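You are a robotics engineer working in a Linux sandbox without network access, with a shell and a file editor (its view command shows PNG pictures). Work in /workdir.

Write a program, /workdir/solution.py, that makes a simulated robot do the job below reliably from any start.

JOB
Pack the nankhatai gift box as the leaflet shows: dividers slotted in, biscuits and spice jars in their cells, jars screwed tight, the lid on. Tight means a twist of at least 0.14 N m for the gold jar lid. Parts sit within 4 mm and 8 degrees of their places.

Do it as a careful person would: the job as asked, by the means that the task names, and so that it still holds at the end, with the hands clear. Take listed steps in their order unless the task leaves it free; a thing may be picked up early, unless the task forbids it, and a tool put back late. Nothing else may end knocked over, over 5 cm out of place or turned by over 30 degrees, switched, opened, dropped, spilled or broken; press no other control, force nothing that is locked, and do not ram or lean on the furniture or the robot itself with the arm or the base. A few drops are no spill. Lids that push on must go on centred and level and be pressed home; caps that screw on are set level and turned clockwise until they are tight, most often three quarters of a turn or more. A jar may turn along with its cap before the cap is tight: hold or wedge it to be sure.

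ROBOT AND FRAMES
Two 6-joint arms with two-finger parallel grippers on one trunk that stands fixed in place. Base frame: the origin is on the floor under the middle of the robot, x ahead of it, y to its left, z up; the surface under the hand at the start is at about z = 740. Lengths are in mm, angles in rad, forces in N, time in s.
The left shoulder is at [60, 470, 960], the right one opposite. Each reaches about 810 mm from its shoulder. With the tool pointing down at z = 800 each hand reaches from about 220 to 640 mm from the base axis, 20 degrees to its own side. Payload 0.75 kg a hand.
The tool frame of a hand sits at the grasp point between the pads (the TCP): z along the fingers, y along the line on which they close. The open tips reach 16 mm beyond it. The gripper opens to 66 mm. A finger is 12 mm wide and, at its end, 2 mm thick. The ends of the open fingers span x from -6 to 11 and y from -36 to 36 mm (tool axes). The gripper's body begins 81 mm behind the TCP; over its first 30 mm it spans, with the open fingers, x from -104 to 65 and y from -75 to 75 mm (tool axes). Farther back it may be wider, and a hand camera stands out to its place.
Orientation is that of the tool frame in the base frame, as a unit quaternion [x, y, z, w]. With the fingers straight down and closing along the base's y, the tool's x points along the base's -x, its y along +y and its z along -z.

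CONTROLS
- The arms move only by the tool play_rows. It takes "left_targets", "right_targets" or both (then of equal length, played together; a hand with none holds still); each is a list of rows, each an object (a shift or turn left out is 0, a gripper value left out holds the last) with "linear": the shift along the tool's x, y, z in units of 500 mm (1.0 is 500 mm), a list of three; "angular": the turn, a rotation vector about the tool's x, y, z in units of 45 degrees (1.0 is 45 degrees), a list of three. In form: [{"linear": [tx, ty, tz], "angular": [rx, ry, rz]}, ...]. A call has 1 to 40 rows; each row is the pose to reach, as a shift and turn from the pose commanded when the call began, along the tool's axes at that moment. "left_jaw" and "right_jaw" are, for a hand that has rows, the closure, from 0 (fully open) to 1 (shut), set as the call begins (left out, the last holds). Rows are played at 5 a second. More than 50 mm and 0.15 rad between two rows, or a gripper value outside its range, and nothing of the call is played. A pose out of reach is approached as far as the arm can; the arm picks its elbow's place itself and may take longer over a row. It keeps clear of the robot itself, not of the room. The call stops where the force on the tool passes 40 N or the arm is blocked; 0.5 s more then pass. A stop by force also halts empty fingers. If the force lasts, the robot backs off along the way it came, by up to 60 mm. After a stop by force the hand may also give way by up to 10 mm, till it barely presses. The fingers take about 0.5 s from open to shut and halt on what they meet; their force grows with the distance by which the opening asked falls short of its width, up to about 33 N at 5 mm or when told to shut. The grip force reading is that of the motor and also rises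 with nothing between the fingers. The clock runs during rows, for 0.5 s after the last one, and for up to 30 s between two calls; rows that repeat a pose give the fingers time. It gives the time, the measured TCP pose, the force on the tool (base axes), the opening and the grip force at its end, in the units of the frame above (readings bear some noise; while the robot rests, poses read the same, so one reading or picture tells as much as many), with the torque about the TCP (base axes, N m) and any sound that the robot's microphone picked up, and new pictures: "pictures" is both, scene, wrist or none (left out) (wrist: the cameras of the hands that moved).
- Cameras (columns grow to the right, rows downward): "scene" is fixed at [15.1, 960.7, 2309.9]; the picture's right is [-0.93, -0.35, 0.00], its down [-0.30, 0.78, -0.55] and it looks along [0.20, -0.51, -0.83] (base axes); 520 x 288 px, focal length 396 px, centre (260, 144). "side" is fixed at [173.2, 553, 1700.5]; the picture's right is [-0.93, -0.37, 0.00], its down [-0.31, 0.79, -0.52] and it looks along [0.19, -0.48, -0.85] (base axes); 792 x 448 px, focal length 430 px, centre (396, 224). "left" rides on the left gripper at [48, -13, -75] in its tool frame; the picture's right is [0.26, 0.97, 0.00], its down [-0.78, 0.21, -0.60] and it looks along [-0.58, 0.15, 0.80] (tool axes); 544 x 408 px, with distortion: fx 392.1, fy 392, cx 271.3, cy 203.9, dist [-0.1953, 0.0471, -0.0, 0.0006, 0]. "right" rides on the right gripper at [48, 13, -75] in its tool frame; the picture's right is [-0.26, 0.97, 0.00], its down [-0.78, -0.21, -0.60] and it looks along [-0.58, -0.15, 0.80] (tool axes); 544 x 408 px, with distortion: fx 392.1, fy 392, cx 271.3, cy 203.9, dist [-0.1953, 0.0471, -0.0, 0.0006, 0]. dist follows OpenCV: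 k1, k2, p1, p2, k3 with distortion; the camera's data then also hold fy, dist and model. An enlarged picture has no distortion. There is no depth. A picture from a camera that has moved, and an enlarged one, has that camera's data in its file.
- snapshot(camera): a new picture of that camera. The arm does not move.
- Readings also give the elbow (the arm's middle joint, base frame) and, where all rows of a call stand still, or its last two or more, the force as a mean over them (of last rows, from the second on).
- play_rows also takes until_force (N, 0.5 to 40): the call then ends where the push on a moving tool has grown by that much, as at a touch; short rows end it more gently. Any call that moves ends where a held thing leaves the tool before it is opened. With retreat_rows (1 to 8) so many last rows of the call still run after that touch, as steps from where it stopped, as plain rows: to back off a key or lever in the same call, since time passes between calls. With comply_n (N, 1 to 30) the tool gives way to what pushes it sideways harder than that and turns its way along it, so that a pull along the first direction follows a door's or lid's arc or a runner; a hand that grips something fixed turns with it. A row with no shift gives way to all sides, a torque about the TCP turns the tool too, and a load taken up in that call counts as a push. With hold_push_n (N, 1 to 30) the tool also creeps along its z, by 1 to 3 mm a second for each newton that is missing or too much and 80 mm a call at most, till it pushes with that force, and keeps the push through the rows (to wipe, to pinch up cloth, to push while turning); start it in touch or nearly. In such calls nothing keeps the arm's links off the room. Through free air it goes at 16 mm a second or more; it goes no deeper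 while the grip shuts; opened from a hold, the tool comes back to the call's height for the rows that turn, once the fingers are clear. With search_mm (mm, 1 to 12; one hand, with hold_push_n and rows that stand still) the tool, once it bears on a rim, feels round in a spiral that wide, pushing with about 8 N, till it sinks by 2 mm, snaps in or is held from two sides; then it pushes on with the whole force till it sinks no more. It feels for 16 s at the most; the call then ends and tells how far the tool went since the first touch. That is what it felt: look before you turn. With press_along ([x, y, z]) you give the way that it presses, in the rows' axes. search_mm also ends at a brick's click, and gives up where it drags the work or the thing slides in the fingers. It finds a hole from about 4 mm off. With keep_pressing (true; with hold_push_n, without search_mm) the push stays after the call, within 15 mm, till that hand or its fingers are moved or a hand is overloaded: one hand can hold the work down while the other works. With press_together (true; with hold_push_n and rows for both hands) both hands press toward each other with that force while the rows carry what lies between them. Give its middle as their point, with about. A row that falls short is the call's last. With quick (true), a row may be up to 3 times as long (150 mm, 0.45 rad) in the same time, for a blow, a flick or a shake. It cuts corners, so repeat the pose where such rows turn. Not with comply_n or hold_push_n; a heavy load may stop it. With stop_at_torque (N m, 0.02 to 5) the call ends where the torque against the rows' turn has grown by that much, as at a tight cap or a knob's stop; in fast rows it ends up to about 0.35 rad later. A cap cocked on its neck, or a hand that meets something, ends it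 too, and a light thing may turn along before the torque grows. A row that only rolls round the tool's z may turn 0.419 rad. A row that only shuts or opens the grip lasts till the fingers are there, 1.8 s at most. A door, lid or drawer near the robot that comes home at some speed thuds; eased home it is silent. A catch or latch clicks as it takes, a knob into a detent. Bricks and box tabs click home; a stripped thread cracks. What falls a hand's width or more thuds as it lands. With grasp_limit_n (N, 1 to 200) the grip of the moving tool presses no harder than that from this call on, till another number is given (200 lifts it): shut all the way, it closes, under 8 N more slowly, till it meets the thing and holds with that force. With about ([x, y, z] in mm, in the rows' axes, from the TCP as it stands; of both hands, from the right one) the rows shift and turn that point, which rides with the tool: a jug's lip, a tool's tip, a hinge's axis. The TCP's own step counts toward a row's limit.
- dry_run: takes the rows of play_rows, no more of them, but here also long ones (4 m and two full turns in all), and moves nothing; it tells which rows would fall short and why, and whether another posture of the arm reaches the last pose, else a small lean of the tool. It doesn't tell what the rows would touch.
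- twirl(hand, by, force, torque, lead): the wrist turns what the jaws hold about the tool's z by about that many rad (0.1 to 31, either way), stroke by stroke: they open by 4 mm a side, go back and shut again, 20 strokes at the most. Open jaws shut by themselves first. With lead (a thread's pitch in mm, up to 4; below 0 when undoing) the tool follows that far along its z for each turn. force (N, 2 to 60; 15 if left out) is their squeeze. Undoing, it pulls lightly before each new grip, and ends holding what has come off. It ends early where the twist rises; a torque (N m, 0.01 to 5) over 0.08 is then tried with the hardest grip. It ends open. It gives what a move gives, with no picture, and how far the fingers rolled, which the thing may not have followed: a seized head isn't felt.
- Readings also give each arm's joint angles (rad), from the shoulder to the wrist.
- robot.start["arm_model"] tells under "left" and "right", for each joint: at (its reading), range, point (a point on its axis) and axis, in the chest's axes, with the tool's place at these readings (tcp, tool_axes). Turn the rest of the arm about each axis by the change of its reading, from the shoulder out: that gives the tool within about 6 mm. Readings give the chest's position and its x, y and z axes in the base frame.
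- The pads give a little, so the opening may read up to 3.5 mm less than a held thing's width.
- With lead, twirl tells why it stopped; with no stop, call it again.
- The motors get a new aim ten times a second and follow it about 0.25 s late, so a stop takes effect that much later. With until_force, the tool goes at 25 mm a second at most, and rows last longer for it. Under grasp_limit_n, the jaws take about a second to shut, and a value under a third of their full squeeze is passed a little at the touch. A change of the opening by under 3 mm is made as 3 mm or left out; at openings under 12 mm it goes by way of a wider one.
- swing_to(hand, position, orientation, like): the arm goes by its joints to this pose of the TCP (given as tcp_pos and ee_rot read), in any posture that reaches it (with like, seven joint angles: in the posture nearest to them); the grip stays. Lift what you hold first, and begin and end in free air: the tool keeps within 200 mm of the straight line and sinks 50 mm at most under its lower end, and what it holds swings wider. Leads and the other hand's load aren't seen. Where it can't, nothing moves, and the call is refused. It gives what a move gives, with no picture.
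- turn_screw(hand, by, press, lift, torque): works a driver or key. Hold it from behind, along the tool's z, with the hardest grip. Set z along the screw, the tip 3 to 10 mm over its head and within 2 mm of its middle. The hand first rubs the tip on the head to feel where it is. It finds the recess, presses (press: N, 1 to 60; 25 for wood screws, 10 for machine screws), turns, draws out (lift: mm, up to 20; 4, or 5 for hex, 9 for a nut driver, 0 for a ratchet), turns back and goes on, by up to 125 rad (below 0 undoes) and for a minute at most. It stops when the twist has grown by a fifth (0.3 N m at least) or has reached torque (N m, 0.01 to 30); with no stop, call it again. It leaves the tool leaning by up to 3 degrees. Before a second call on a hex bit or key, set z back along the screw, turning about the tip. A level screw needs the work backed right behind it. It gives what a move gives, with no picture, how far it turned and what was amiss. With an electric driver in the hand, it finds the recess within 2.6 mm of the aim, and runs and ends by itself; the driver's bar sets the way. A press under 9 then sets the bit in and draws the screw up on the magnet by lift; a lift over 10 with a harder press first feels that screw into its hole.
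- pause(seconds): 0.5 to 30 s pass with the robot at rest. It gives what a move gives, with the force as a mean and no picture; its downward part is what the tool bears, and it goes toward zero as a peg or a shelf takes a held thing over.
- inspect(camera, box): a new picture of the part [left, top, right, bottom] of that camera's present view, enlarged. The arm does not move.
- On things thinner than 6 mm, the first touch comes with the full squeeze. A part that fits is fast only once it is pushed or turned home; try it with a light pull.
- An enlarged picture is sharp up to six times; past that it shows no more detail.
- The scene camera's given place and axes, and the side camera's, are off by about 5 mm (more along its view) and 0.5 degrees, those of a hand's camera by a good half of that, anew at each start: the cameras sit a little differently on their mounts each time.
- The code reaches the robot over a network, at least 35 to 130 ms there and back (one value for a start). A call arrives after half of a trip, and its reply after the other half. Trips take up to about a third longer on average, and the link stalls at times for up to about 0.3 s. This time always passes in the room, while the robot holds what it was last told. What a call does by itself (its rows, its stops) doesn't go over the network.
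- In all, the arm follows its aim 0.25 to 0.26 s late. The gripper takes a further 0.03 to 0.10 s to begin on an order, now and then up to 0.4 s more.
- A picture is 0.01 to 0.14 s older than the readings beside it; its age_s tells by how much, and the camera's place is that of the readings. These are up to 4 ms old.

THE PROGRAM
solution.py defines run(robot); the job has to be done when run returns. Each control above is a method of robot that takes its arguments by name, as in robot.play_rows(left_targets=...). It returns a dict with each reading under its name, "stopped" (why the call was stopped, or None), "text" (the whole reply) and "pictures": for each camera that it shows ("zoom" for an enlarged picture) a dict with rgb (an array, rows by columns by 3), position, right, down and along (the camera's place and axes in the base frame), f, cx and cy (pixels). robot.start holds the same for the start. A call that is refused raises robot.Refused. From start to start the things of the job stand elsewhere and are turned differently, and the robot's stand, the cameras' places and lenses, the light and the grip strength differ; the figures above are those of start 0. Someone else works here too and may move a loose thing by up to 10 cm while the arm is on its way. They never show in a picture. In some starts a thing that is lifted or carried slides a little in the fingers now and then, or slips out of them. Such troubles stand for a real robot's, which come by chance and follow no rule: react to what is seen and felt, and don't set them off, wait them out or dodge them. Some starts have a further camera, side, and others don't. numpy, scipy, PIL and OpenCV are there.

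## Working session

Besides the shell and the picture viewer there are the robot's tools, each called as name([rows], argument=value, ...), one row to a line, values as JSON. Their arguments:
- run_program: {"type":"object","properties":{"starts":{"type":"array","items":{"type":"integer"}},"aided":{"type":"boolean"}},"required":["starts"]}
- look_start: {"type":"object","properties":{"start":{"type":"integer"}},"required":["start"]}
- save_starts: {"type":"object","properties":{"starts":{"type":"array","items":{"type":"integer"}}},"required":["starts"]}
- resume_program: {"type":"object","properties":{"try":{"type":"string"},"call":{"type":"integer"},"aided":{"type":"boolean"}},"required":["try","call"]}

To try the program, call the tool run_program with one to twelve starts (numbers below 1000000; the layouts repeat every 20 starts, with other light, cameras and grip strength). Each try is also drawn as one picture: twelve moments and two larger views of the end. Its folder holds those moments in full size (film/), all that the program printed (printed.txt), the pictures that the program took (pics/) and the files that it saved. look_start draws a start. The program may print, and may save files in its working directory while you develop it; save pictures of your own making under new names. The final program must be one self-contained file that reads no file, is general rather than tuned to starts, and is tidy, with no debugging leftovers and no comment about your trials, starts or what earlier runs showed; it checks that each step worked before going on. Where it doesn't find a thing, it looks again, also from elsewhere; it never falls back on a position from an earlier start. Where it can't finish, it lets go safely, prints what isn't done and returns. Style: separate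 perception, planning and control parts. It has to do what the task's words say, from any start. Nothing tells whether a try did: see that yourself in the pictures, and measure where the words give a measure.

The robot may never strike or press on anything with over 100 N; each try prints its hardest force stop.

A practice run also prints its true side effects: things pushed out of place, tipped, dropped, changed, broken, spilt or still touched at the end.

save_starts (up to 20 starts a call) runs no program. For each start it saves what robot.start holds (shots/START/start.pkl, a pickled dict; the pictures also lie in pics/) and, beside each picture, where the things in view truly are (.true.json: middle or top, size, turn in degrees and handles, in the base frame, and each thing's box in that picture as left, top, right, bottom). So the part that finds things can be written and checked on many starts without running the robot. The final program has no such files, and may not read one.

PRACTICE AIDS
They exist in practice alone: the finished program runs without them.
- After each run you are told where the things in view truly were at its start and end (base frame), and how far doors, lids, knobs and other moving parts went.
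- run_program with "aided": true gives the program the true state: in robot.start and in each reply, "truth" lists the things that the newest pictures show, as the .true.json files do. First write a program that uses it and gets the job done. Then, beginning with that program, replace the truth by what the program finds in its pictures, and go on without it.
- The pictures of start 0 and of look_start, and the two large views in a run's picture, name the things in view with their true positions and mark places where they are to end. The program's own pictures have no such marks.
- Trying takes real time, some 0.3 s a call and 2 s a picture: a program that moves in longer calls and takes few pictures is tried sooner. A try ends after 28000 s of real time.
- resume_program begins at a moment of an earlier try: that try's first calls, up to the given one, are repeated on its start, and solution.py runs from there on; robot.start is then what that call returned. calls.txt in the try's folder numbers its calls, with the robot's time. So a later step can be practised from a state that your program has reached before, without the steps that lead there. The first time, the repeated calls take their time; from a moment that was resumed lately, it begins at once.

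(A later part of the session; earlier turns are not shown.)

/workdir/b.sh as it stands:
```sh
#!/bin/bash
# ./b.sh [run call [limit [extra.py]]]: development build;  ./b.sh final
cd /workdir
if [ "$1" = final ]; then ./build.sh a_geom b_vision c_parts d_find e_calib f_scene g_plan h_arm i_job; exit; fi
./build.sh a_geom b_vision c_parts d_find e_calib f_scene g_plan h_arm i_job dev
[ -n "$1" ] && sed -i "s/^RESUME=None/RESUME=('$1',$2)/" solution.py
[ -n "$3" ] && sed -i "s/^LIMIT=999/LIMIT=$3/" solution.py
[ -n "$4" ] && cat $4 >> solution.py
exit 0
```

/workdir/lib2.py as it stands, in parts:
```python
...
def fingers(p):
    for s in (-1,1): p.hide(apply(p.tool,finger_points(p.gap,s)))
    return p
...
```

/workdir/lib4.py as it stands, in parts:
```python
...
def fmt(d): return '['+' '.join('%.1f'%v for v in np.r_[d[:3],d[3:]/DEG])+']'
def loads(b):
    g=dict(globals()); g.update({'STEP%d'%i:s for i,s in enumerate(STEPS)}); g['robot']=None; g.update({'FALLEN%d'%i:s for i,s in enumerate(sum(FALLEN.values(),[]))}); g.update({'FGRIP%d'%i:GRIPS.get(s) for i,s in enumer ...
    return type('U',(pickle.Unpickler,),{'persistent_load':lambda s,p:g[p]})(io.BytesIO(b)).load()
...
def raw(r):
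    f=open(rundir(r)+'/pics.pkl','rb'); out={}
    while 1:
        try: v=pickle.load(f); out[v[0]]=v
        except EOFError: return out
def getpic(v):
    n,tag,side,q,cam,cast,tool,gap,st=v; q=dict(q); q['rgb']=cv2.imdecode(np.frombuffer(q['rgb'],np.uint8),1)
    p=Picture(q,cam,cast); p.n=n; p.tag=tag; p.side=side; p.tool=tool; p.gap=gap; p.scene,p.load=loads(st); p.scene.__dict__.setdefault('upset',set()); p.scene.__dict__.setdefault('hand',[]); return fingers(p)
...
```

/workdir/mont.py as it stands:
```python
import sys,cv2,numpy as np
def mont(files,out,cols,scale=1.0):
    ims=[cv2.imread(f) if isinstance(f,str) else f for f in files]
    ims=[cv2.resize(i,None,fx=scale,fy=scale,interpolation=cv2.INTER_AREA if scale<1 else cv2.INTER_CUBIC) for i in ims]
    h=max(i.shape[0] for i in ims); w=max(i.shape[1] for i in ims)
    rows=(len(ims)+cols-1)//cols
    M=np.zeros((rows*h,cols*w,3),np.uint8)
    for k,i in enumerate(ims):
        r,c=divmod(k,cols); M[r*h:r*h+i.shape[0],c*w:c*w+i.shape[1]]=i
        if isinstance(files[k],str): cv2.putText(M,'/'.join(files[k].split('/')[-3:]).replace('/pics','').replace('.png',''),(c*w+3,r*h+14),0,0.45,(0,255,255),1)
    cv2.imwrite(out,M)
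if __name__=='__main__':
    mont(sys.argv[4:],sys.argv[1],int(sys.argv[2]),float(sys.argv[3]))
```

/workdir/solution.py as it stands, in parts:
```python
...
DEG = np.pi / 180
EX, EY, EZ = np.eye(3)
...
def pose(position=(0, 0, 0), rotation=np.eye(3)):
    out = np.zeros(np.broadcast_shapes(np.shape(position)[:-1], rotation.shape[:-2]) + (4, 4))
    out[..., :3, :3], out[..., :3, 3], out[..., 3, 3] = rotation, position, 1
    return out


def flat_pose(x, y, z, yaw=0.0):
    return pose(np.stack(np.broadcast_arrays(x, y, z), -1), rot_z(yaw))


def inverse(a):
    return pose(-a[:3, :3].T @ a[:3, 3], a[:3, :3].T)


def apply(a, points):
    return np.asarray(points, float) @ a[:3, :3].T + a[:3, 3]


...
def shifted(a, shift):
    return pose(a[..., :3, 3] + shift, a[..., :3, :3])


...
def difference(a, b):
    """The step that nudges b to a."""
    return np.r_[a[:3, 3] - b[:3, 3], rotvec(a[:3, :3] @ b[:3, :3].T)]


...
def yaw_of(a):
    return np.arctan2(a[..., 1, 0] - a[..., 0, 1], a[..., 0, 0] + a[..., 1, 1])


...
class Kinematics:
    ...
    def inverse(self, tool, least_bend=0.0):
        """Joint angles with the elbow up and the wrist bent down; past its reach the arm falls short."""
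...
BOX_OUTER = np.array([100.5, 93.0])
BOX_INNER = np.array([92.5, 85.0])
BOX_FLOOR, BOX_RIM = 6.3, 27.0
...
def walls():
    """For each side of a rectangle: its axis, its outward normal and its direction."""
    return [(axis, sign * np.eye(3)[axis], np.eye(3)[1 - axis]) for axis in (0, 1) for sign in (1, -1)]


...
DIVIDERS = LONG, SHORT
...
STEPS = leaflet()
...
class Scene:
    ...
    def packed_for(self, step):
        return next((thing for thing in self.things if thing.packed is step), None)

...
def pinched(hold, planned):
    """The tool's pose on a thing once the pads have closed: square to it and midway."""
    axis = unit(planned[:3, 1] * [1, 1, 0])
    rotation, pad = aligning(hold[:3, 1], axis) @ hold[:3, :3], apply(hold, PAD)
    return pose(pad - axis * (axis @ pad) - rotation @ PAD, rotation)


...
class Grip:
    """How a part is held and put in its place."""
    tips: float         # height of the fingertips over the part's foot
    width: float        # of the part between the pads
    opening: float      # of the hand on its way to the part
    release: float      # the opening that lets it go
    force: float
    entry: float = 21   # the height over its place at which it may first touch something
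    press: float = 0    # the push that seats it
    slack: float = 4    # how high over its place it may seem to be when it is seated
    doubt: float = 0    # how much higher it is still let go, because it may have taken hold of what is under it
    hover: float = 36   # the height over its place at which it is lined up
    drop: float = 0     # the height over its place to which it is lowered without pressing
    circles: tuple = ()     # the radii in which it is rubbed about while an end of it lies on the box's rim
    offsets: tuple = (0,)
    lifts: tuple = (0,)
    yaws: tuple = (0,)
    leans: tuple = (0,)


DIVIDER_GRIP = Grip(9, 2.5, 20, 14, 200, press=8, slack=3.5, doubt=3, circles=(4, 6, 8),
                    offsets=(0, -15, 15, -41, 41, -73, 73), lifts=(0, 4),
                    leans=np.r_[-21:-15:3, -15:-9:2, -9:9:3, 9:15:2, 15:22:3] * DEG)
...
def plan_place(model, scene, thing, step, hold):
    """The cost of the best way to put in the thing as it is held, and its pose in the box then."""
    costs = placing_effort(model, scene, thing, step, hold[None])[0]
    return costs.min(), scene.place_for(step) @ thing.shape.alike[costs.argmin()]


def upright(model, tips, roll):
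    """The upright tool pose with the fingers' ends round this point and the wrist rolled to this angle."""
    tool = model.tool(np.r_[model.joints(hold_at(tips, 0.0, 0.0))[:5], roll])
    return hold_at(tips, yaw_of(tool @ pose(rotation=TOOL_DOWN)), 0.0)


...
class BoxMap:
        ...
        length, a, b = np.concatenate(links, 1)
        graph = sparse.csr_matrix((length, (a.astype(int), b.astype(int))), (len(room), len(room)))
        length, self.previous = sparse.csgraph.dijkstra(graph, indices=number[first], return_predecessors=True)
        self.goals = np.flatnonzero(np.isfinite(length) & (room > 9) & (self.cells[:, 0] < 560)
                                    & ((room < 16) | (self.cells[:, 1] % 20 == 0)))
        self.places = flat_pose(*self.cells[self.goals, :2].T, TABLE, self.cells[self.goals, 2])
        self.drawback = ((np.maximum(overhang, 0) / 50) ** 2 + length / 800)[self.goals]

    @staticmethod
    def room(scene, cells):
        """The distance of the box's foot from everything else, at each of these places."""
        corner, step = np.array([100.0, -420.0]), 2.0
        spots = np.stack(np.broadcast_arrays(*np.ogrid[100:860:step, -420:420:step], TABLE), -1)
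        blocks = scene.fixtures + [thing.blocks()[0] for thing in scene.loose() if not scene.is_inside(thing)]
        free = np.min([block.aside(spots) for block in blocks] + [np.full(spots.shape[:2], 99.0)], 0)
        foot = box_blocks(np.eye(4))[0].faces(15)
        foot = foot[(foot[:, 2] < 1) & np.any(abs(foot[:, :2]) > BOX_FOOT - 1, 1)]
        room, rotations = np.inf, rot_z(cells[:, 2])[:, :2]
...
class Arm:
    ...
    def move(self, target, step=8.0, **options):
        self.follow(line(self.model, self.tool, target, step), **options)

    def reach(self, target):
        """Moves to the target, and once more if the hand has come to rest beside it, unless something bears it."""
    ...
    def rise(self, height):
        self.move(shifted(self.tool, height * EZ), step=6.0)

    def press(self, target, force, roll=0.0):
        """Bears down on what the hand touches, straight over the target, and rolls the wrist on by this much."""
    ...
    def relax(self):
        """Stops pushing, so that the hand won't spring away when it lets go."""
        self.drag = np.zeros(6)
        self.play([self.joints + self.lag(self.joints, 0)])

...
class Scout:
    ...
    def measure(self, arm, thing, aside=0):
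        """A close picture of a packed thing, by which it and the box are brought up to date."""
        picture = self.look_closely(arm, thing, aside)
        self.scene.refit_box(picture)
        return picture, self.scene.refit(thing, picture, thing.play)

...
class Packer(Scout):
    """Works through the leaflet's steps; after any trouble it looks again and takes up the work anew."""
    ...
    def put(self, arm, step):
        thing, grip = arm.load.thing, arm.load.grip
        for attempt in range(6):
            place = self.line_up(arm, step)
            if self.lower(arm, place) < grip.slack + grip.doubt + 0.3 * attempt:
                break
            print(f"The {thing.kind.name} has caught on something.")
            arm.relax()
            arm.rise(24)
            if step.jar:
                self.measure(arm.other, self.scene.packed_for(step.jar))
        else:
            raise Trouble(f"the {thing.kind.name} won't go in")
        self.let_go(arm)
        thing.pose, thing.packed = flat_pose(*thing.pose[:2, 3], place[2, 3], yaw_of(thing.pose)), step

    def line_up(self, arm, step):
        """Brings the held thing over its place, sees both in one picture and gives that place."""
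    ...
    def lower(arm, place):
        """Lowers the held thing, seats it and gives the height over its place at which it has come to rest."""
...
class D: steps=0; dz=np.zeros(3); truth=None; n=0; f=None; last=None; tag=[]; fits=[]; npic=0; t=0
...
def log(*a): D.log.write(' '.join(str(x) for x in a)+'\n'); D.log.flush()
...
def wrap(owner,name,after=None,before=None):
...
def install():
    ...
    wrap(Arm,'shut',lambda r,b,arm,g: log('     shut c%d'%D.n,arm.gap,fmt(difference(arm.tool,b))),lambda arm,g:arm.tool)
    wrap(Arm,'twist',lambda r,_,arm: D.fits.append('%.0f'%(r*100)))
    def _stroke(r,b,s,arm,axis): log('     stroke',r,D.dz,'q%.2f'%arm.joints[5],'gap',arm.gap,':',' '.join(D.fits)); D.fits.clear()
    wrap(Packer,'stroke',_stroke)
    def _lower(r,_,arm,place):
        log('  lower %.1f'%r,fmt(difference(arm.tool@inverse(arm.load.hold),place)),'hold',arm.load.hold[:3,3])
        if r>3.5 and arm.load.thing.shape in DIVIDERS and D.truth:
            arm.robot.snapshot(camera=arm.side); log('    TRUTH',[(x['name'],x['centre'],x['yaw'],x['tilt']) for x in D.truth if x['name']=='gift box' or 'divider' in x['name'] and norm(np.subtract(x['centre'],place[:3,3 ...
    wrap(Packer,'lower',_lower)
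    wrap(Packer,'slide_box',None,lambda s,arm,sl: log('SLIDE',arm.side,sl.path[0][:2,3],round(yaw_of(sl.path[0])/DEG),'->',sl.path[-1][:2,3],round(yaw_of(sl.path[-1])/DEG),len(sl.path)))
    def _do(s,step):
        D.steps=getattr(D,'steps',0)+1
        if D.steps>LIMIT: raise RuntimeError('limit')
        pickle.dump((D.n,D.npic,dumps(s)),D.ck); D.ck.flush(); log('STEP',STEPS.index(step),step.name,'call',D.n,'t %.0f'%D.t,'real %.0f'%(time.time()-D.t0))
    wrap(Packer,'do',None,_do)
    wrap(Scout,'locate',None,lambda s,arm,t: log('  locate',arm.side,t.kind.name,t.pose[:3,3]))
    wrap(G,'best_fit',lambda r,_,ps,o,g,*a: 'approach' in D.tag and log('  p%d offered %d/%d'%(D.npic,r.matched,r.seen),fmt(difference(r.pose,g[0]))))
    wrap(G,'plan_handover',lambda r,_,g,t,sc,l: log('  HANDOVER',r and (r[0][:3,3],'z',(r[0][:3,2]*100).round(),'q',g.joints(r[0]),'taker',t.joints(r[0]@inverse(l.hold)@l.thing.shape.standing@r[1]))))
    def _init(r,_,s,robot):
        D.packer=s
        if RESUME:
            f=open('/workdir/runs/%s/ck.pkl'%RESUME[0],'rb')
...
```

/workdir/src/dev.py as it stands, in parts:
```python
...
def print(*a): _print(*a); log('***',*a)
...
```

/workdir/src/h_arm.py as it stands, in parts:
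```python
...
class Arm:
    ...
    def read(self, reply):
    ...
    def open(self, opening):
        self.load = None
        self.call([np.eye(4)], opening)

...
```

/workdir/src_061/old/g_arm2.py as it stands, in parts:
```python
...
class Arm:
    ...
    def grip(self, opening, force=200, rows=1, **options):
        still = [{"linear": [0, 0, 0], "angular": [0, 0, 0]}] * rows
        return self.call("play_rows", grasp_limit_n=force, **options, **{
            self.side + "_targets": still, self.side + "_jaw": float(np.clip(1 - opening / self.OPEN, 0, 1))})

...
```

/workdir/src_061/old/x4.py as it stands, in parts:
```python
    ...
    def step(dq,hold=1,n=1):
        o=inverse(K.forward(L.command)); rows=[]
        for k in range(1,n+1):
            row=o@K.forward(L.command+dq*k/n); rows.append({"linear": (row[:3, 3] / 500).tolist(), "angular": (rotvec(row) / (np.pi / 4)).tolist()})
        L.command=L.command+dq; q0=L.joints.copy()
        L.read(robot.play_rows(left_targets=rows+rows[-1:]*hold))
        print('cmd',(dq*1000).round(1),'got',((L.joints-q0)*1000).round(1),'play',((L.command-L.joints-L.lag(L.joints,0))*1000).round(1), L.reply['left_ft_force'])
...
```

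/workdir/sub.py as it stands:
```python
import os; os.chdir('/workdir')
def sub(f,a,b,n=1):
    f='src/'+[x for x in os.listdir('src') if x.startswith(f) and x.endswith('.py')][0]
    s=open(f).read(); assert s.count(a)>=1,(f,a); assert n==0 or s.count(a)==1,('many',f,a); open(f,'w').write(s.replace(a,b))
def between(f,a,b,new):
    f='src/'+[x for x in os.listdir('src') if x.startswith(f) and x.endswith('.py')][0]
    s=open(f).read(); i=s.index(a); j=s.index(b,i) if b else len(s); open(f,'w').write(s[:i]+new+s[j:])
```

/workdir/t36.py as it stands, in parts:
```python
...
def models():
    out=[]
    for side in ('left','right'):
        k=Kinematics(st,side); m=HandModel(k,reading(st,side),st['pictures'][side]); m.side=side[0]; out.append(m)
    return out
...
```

```bash
cd /workdir && cat > inj.py <<'E'
import glob,re,sys,numpy as np
for d in sorted(glob.glob('runs/%s_*/dev.txt'%sys.argv[1])):
    L=open(d).read().split('\n'); cur=None; print(d[5:-8])
    for i,l in enumerate(L):
        s=l.strip()
        if s.startswith('STEP'): step=s.split()[2]; first=True
        if s.startswith('INJECT'):
            if first: print('  ',step,s); first=False
            cur=[]
        if cur is not None:
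            if s.startswith('press'): cur.append('%.0f'%float(re.findall(r'\[([^\]]*)\]',s)[0].split()[2]))
            if s.startswith('wiggle'): cur.append('w')
            if s.startswith('!!'): cur.append('!')
            if s.startswith('lower'):
                t=L[i+1].strip(); tr=''
                if t.startswith('TRUTH'):
                    it=eval(t[6:]); b=[x for x in it if x[0]=='gift box']; c=[x for x in it if 'divider' in x[0] and (x[1][2]>758)]
                    if b and c:
                        b=b[0];c=c[0]; a=np.radians(b[2]); R=np.array([[np.cos(a),np.sin(a)],[-np.sin(a),np.cos(a)]]); p=R@np.subtract(c[1][:2],b[1][:2])
                        if 'short' in c[0]: p=p[::-1]; o=31.25
                        else: o=28.75
                        tr='true along %.1f across %.1f z %.0f yaw %.0f tilt %d'%(p[0],abs(p[1])-o,c[1][2]-756.5,(c[2]-b[2]+45)%90-45,c[3])
                    else: tr='true seated'
                print('      ',' '.join(cur),'| hold',s.split('hold')[1].split()[0].strip('[') or s.split('hold')[1].split()[1],tr); cur=None
E
python3 inj.py 064
```

```text
064_start203
   long INJECT [4.5 0.4 0.3]
       11 w 11 w 11 11 w -0 -0 | hold -1. 
   long INJECT [-2.2  1.   0.1]
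       11 w 11 w 11 11 w 11 11 w 10 10 | hold -1.1 true along -4.0 across 0.2 z 10 yaw -1 tilt 6
       10 w 1 | hold -1.1 
   short INJECT [-2.7 -2.   0.2]
       14 w 14 w 13 13 w 14 14 w 14 14 | hold -2.5 true along -5.0 across -0.2 z 12 yaw 0 tilt 175
       14 w 13 w 14 14 w 13 13 w 5 1 | hold -2.5 
   short INJECT [ 4.2  2.3 -0.7]
       22 w 22 w 18 18 w 18 18 w 18 17 | hold 40.8 true along 4.5 across -0.2 z 12 yaw 0 tilt 175
       21 w 21 w 17 17 w 17 17 w 17 17 | hold 40.8 true along 3.4 across -1.0 z 12 yaw 1 tilt 175
       17 w 16 w 16 16 w 16 16 w -0 -1 | hold 40.8 
064_start302
   long INJECT [1.5 1.2 0.8]
       20 w 20 w 15 14 w 15 14 w 14 14 | hold 39.8 true along 5.1 across 1.0 z 10 yaw 1 tilt 7
       14 w 15 w 14 14 w 14 14 w 14 14 | hold 39.8 true along 3.3 across 6.1 z 10 yaw 3 tilt 6
       14 w 14 w 14 14 w 14 14 w 14 14 | hold 39.8 true along 8.0 across 3.5 z 10 yaw 1 tilt 7
       14 w 14 w 14 14 w 14 14 w 13 13 | hold 39.8 true along -0.1 across -1.7 z 10 yaw 1 tilt 6
       14 w 14 w 14 14 w 13 13 w 14 14 | hold 39.8 true along 7.7 across 3.9 z 10 yaw 2 tilt 7
       14 w 13 w 13 13 w 13 13 w 13 13 | hold 39.8 true along -0.1 across -2.7 z 10 yaw 1 tilt 6
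   long INJECT [-3.5  2.2 -0.2]
       7 w 6 w 6 6 w 6 6 w 6 6 | hold -2. true along -4.3 across 2.7 z 10 yaw 3 tilt 7
   long INJECT [ 2.3 -0.3  0.7]
       -1 -2 | hold -2.2 
   long INJECT [ 3.5 -0.9 -0.1]
       4 w 1 | hold -3.2 
064_start405
   long INJECT [-0.7 -1.2  0.6]
       -0 -0 | hold -2. 
   long INJECT [-1.4  2.2 -0.5]
       10 w 10 w 10 2 | hold -2.4 
   short INJECT [ 2.1  0.8 -0.2]
       12 w 12 w -0 -0 | hold -1.6 
   short INJECT [-3.   0.2  0.9]
       13 w 13 w 1 0 | hold -1.5 
064_start408
   long INJECT [-1.3  1.6 -1.2]
       10 w 10 w 9 9 w -0 -1 | hold -1.8 
   long INJECT [ 4.3  1.6 -1.2]
       11 w 11 w 11 11 w 11 11 w 11 11 | hold 12.7 true along 2.5 across -5.5 z 10 yaw 3 tilt 6
       11 w 11 w 11 11 w 12 12 w 11 11 | hold 12.7 true along 3.1 across -1.6 z 10 yaw 2 tilt 6
       11 w 11 w 11 11 w 11 11 w 11 11 | hold 12.7 true along 4.6 across -2.1 z 10 yaw 1 tilt 6
       11 w 11 w 11 11 w 11 11 w 11 11 | hold 12.7 true along 3.1 across -7.9 z 10 yaw 4 tilt 6
       13 w 13 w 13 13 w 13 13 w 12 12 | hold 12.7 true along 4.2 across -4.1 z 10 yaw 3 tilt 6
       14 w 13 w 13 13 w 13 13 w 3 1 | hold 12.7 
   short INJECT [-2.8 -1.3 -1.1]
       21 w 21 w 21 21 w 1 0 | hold -2.4 
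   short INJECT [-3.9 -2.2  0.9]
       22 w 22 w 17 16 w 10 10 w 0 0 | hold -1.8 
064_start412
   long INJECT [-1.1  2.4  0.4]
       13 w 7 w 1 1 | hold 13.3 
   long INJECT [ 3.4 -1.7  0.8]
       17 w 16 w 16 16 w 16 16 w 16 16 | hold 40.3 true along -4.4 across 1.7 z 10 yaw 1 tilt 6
       16 w 16 w 16 16 w 16 16 w 16 16 | hold 40.3 true along -6.3 across -1.6 z 10 yaw -2 tilt 6
       21 w 15 w 2 -0 | hold 40.4 
   long INJECT [-4.3  1.8  0.2]
       7 w 7 w 7 7 w 7 7 w 7 7 | hold 40.7 true along 6.1 across -2.4 z 10 yaw -1 tilt 7
       7 w 7 w 7 7 w 7 7 w 7 7 | hold 40.7 true along 3.5 across -4.9 z 10 yaw -2 tilt 7
       7 w 7 w 7 7 w 7 7 w 7 7 | hold 40.7 true along 5.3 across -3.3 z 10 yaw 0 tilt 7
   long INJECT [ 0.6 -1.6  1.1]
       6 w 6 w 0 0 | hold 40.8 
064_start413
   long INJECT [4.  0.8 0.2]
       10 w 10 w 10 10 w 10 10 w 10 10 | hold -1. true along -4.5 across 1.2 z 10 yaw -2 tilt 6
       11 w 11 w 11 11 w 11 11 w 11 11 | hold 1.4 true along -6.1 across 2.1 z 10 yaw -1 tilt 6
       10 w 10 w 10 10 w 11 11 w 10 10 | hold 1.4 true along -7.6 across 0.9 z 10 yaw -1 tilt 7
       10 w 10 w 10 10 w 10 10 w 10 10 | hold 1.4 true along -6.2 across 2.9 z 10 yaw -1 tilt 7
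       10 w 10 w 10 10 w 10 10 w 10 10 | hold 1.4 true along -7.3 across 2.7 z 10 yaw -2 tilt 7
       10 w 10 w 9 9 w 8 5 w -1 -1 | hold 1.4 
   long INJECT [-1.5  2.   0.5]
       14 w 7 w 2 2 | hold 11.7 
   short INJECT [-1.8 -1.5 -0.9]
       13 w 1 | hold -2.7 
   short INJECT [-3.   0.5 -0.2]
       15 w 15 w 15 15 w 15 15 w 15 14 | hold -1.9 true along -1.3 across -0.2 z 12 yaw 1 tilt 175
       15 w 15 w 15 15 w 15 15 w 9 5 | hold -1.9 true along -0.3 across -0.1 z 2 yaw 0 tilt 178
064_start414
   long INJECT [ 3.9 -2.2  0.3]
       11 w 10 w 11 10 w 10 10 w 10 10 | hold -0.5 true along 3.8 across 5.1 z 10 yaw 3 tilt 6
       10 w 10 w 10 10 w -0 -1 | hold -0.5 
   long INJECT [-3.8  2.1 -0.2]
       9 w 9 w 9 9 w 9 9 w 9 8 | hold 13.5 true along -0.5 across -8.7 z 10 yaw 6 tilt 6
       9 w 9 w 9 9 w 9 9 w 9 9 | hold 13.5 true along -3.8 across -2.0 z 10 yaw 2 tilt 7
       8 w 9 w 9 8 w 9 9 w 8 8 | hold 13.5 true along -3.8 across -6.0 z 10 yaw 5 tilt 7
       8 w 8 w 8 8 w 8 8 w 8 8 | hold 13.5 true along -1.1 across -4.8 z 10 yaw 3 tilt 6
       8 w 8 w 8 8 w 8 8 w 8 8 | hold 13.5 true along -5.9 across -1.2 z 10 yaw 2 tilt 7
       8 w 8 w 8 8 w 8 8 w 8 8 | hold 13.5 true along -0.6 across -5.6 z 10 yaw 3 tilt 6
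064_start420
   long INJECT [ 2.5 -0.4 -0.4]
       -0 -0 | hold 12.9 
   long INJECT [ 4.1  2.4 -0.9]
       12 w 12 w 12 12 w 12 12 w 12 12 | hold 13.8 true along -5.8 across -2.6 z 10 yaw -3 tilt 7
       12 w 12 w 11 11 w 11 11 w 11 11 | hold 13.9 true along -3.3 across -3.9 z 10 yaw -4 tilt 6
       11 w 11 w 11 11 w 11 11 w 11 11 | hold 13.9 true along -6.8 across -1.3 z 10 yaw -2 tilt 7
       11 w 11 w 11 11 w 11 11 w 10 10 | hold 13.9 true along -4.2 across -0.9 z 10 yaw -2 tilt 6
       10 w 11 w 11 11 w 11 11 w 10 10 | hold 13.9 true along -7.3 across -0.3 z 10 yaw -1 tilt 7
       10 w 10 w 10 10 w 10 10 w 10 10 | hold 13.9 true along -3.1 across -1.6 z 10 yaw -2 tilt 6
064_start439
   long INJECT [-2.8  0.9 -0.5]
       10 w 10 w 10 10 w 9 9 w 9 9 | hold 13.9 true along 0.1 across 3.3 z 10 yaw -2 tilt 6
       9 w 10 w 10 10 w 9 9 w 9 9 | hold 13.9 true along -0.3 across 8.3 z 10 yaw -5 tilt 6
       12 w 11 w 12 12 w 12 11 w 11 11 | hold 13.9 true along 5.3 across -4.3 z 10 yaw -3 tilt 6
       11 w 11 w 11 11 w 10 10 w 10 10 | hold 13.9 true along -0.3 across 6.5 z 10 yaw -4 tilt 6
       10 w 10 w 10 10 w 10 10 w 10 10 | hold 13.9 true along -0.8 across 4.6 z 10 yaw -4 tilt 6
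       10 w 10 w 10 10 w 10 10 w 10 10 | hold 13.9 true along 0.8 across 4.0 z 10 yaw -2 tilt 6
   long INJECT [-0.  -0.6  0.5]
       9 w 1 | hold 39.2 
   long INJECT [ 4.   0.4 -0.3]
       0 0 | hold -3.1 
   short INJECT [3.1 1.8 0.8]
       16 w 16 w 16 16 w 16 16 w 15 15 | hold -1.2 true along -1.4 across -1.1 z 12 yaw 0 tilt 175
       19 w 18 w 18 18 w 15 15 w 2 2 | hold -1.2 
064_start441
   long INJECT [ 2.5  1.1 -0.6]
       0 0 | hold 11.9 
   long INJECT [ 3.4 -0.9 -0.2]
       12 w 12 w 12 12 w 12 12 w 12 12 | hold 14.2 true along -3.7 across -2.0 z 10 yaw -3 tilt 6
       12 w 12 w 12 12 w 12 12 w 12 12 | hold 14.3 true along -4.1 across -3.1 z 10 yaw -2 tilt 6
       12 w 12 w 11 11 w 11 11 w 4 -1 | hold 14.3 
   short INJECT [-1.6  1.  -0.3]
       13 w 1 | hold -1.2 
   short INJECT [-1.8  2.3 -0.8]
       15 w 15 w 12 12 w 11 11 w -1 -1 | hold -0.6 
```

```bash
cd /workdir && python3 - <<'E'
from sub import *
sub('g_','''    circles: tuple = ()     # the radii in which it is rubbed about while an end of it lies on the box's rim
''','''    circles: tuple = ()         # the radii in which it is rubbed about while an end of it lies on the box's rim
    aims: tuple = ((0, 0),) * 6     # how far beside its place it is aimed, try after try
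''')
sub('g_','press=8, slack=3.5, doubt=3, circles=(4, 6, 8),','''press=8, slack=3.5, doubt=1, circles=(4, 6),
                    aims=((0, 0), (0, 0), (2.5, 0), (-2.5, 0), (0, 1.3), (0, -1.3),
                          (2.5, 1.3), (-2.5, -1.3), (2.5, -1.3), (-2.5, 1.3)),''')
sub('g_','''def upright(model, tips, roll):''','''def plan_rest(model, scene, step, load):
    """A step that stands the held divider on one of the two walls that run along its place."""
    rests = [replace(step, place=flat_pose(*normal[:2] * (BOX_OUTER + BOX_INNER) / 2, BOX_RIM, yaw_of(step.place)))
             for _, normal, along in walls() if abs(along @ step.place[:3, 0]) > 0.5]
    return min(rests, key=lambda rest: plan_place(model, scene, load.thing, rest, load.hold)[0])


def upright(model, tips, roll):''')
sub('i_','''        for attempt in range(6):
            place = self.line_up(arm, step)
            if self.lower(arm, place) < grip.slack''','''        for attempt, aim in enumerate(grip.aims):
            place = self.line_up(arm, step) @ pose((*aim, 0))
            if self.lower(arm, place) < grip.slack''')
sub('i_','''                self.measure(arm.other, self.scene.packed_for(step.jar))
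        else:
''','''                self.measure(arm.other, self.scene.packed_for(step.jar))
            elif thing.shape in DIVIDERS:
                self.level(arm, step)
        else:
''')
sub('i_','''    @staticmethod
    def let_go(arm):''','''    def level(self, arm, step):
        """A divider that has caught by one end has swung in the fingers. Pressed on a wall, it is level again."""
        load = arm.load
        arm.rise(16)
        place = self.line_up(arm, plan_rest(arm.model, self.scene, step, load))
        arm.reach(shifted(place, 18 * EZ) @ load.hold)
        arm.move(place @ load.hold, step=4, touch=True)
        with suppress(Blocked):
            for _ in range(2):
                arm.press(place @ load.hold, load.grip.press)
        at = load.thing.pose
        standing = flat_pose(*at[:2, 3], min(at[2, 3], place[2, 3]), yaw_of(at))
        load.hold = pinched(inverse(standing) @ arm.tool, load.hold)
        arm.relax()
        arm.rise(24)

    @staticmethod
    def let_go(arm):''')
sub('dev','''    wrap(Packer,'lower',_lower)''','''    wrap(Packer,'lower',_lower)
    def _level(r,b,s,arm,step):
        if D.truth: arm.robot.snapshot(camera=arm.side)
        t=[x for x in D.truth or [] if 'divider' in x['name'] and x['centre'][2]>775]
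        log('  LEVELLED',fmt(difference(arm.load.hold,b)),[(np.subtract(x['centre'],apply(arm.load.thing.pose,10.5*EZ)),x['tilt']) for x in t])
    wrap(Packer,'level',_level,lambda s,arm,step:arm.load.hold)''')
E
cat > inject.py <<'E'
_line0=Packer.line_up; _rng=np.random.default_rng(os.getpid()); _errs={}
def _line1(s,arm,step):
    place=_line0(s,arm,step); t=arm.load.thing
    if t.shape in DIVIDERS:
        e=_errs.setdefault(D.steps,_rng.uniform(-1,1,3)*[4.5,2.2,1.0])
        if step in STEPS: log('  INJECT',e)
        place=place@flat_pose(e[0],e[1],0,e[2]*DEG)
    return place
Packer.line_up=_line1
E
./b.sh && sed -i 's/^LIMIT=999/LIMIT=4/' solution.py && cat inject.py >> solution.py && python3 - <<'E'
from lib4 import *
R=raw('063_start441'); 
f=open('runs/063_start441/ck.pkl','rb'); n,npic,b=pickle.load(f)
class Dummy: pass
s=loads(b)
for k in (49,53,57,61):
    p=getpic(R[k]); step=[x for x in STEPS if x.kind is p.load.thing.kind][0]
    r=plan_rest(s.models[0],p.scene,step,p.load); print(r.place[:3,3],yaw_of(r.place),plan_place(s.models[0],p.scene,p.load.thing,r,p.load.hold)[0], pose((*DIVIDER_GRIP.aims[2],0))[:3,3])
E
sed -i "s/if s.startswith('STEP'): step=s.split()\[2\]; first=True/if s.startswith('STEP'): step=s.split()[2]; first=True\n        if s.startswith(('LEVELLED','*** Tr','*** More')) or 'its place.' in s[-12:] and 'Not' not in s: print('        ',s.replace('array',''))/" inj.py
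```

```text
[ -0. -89.  27.] 0.0 4.239951410071851 [2.5 0.  0. ]
[ -0. -89.  27.] 0.0 0.08916231655053734 [2.5 0.  0. ]
[-96.5  -0.   27. ] 1.5707963267948966 0.0884730448753982 [2.5 0.  0. ]
[-96.5  -0.   27. ] 1.5707963267948966 0.33344376615803306 [2.5 0.  0. ]
```

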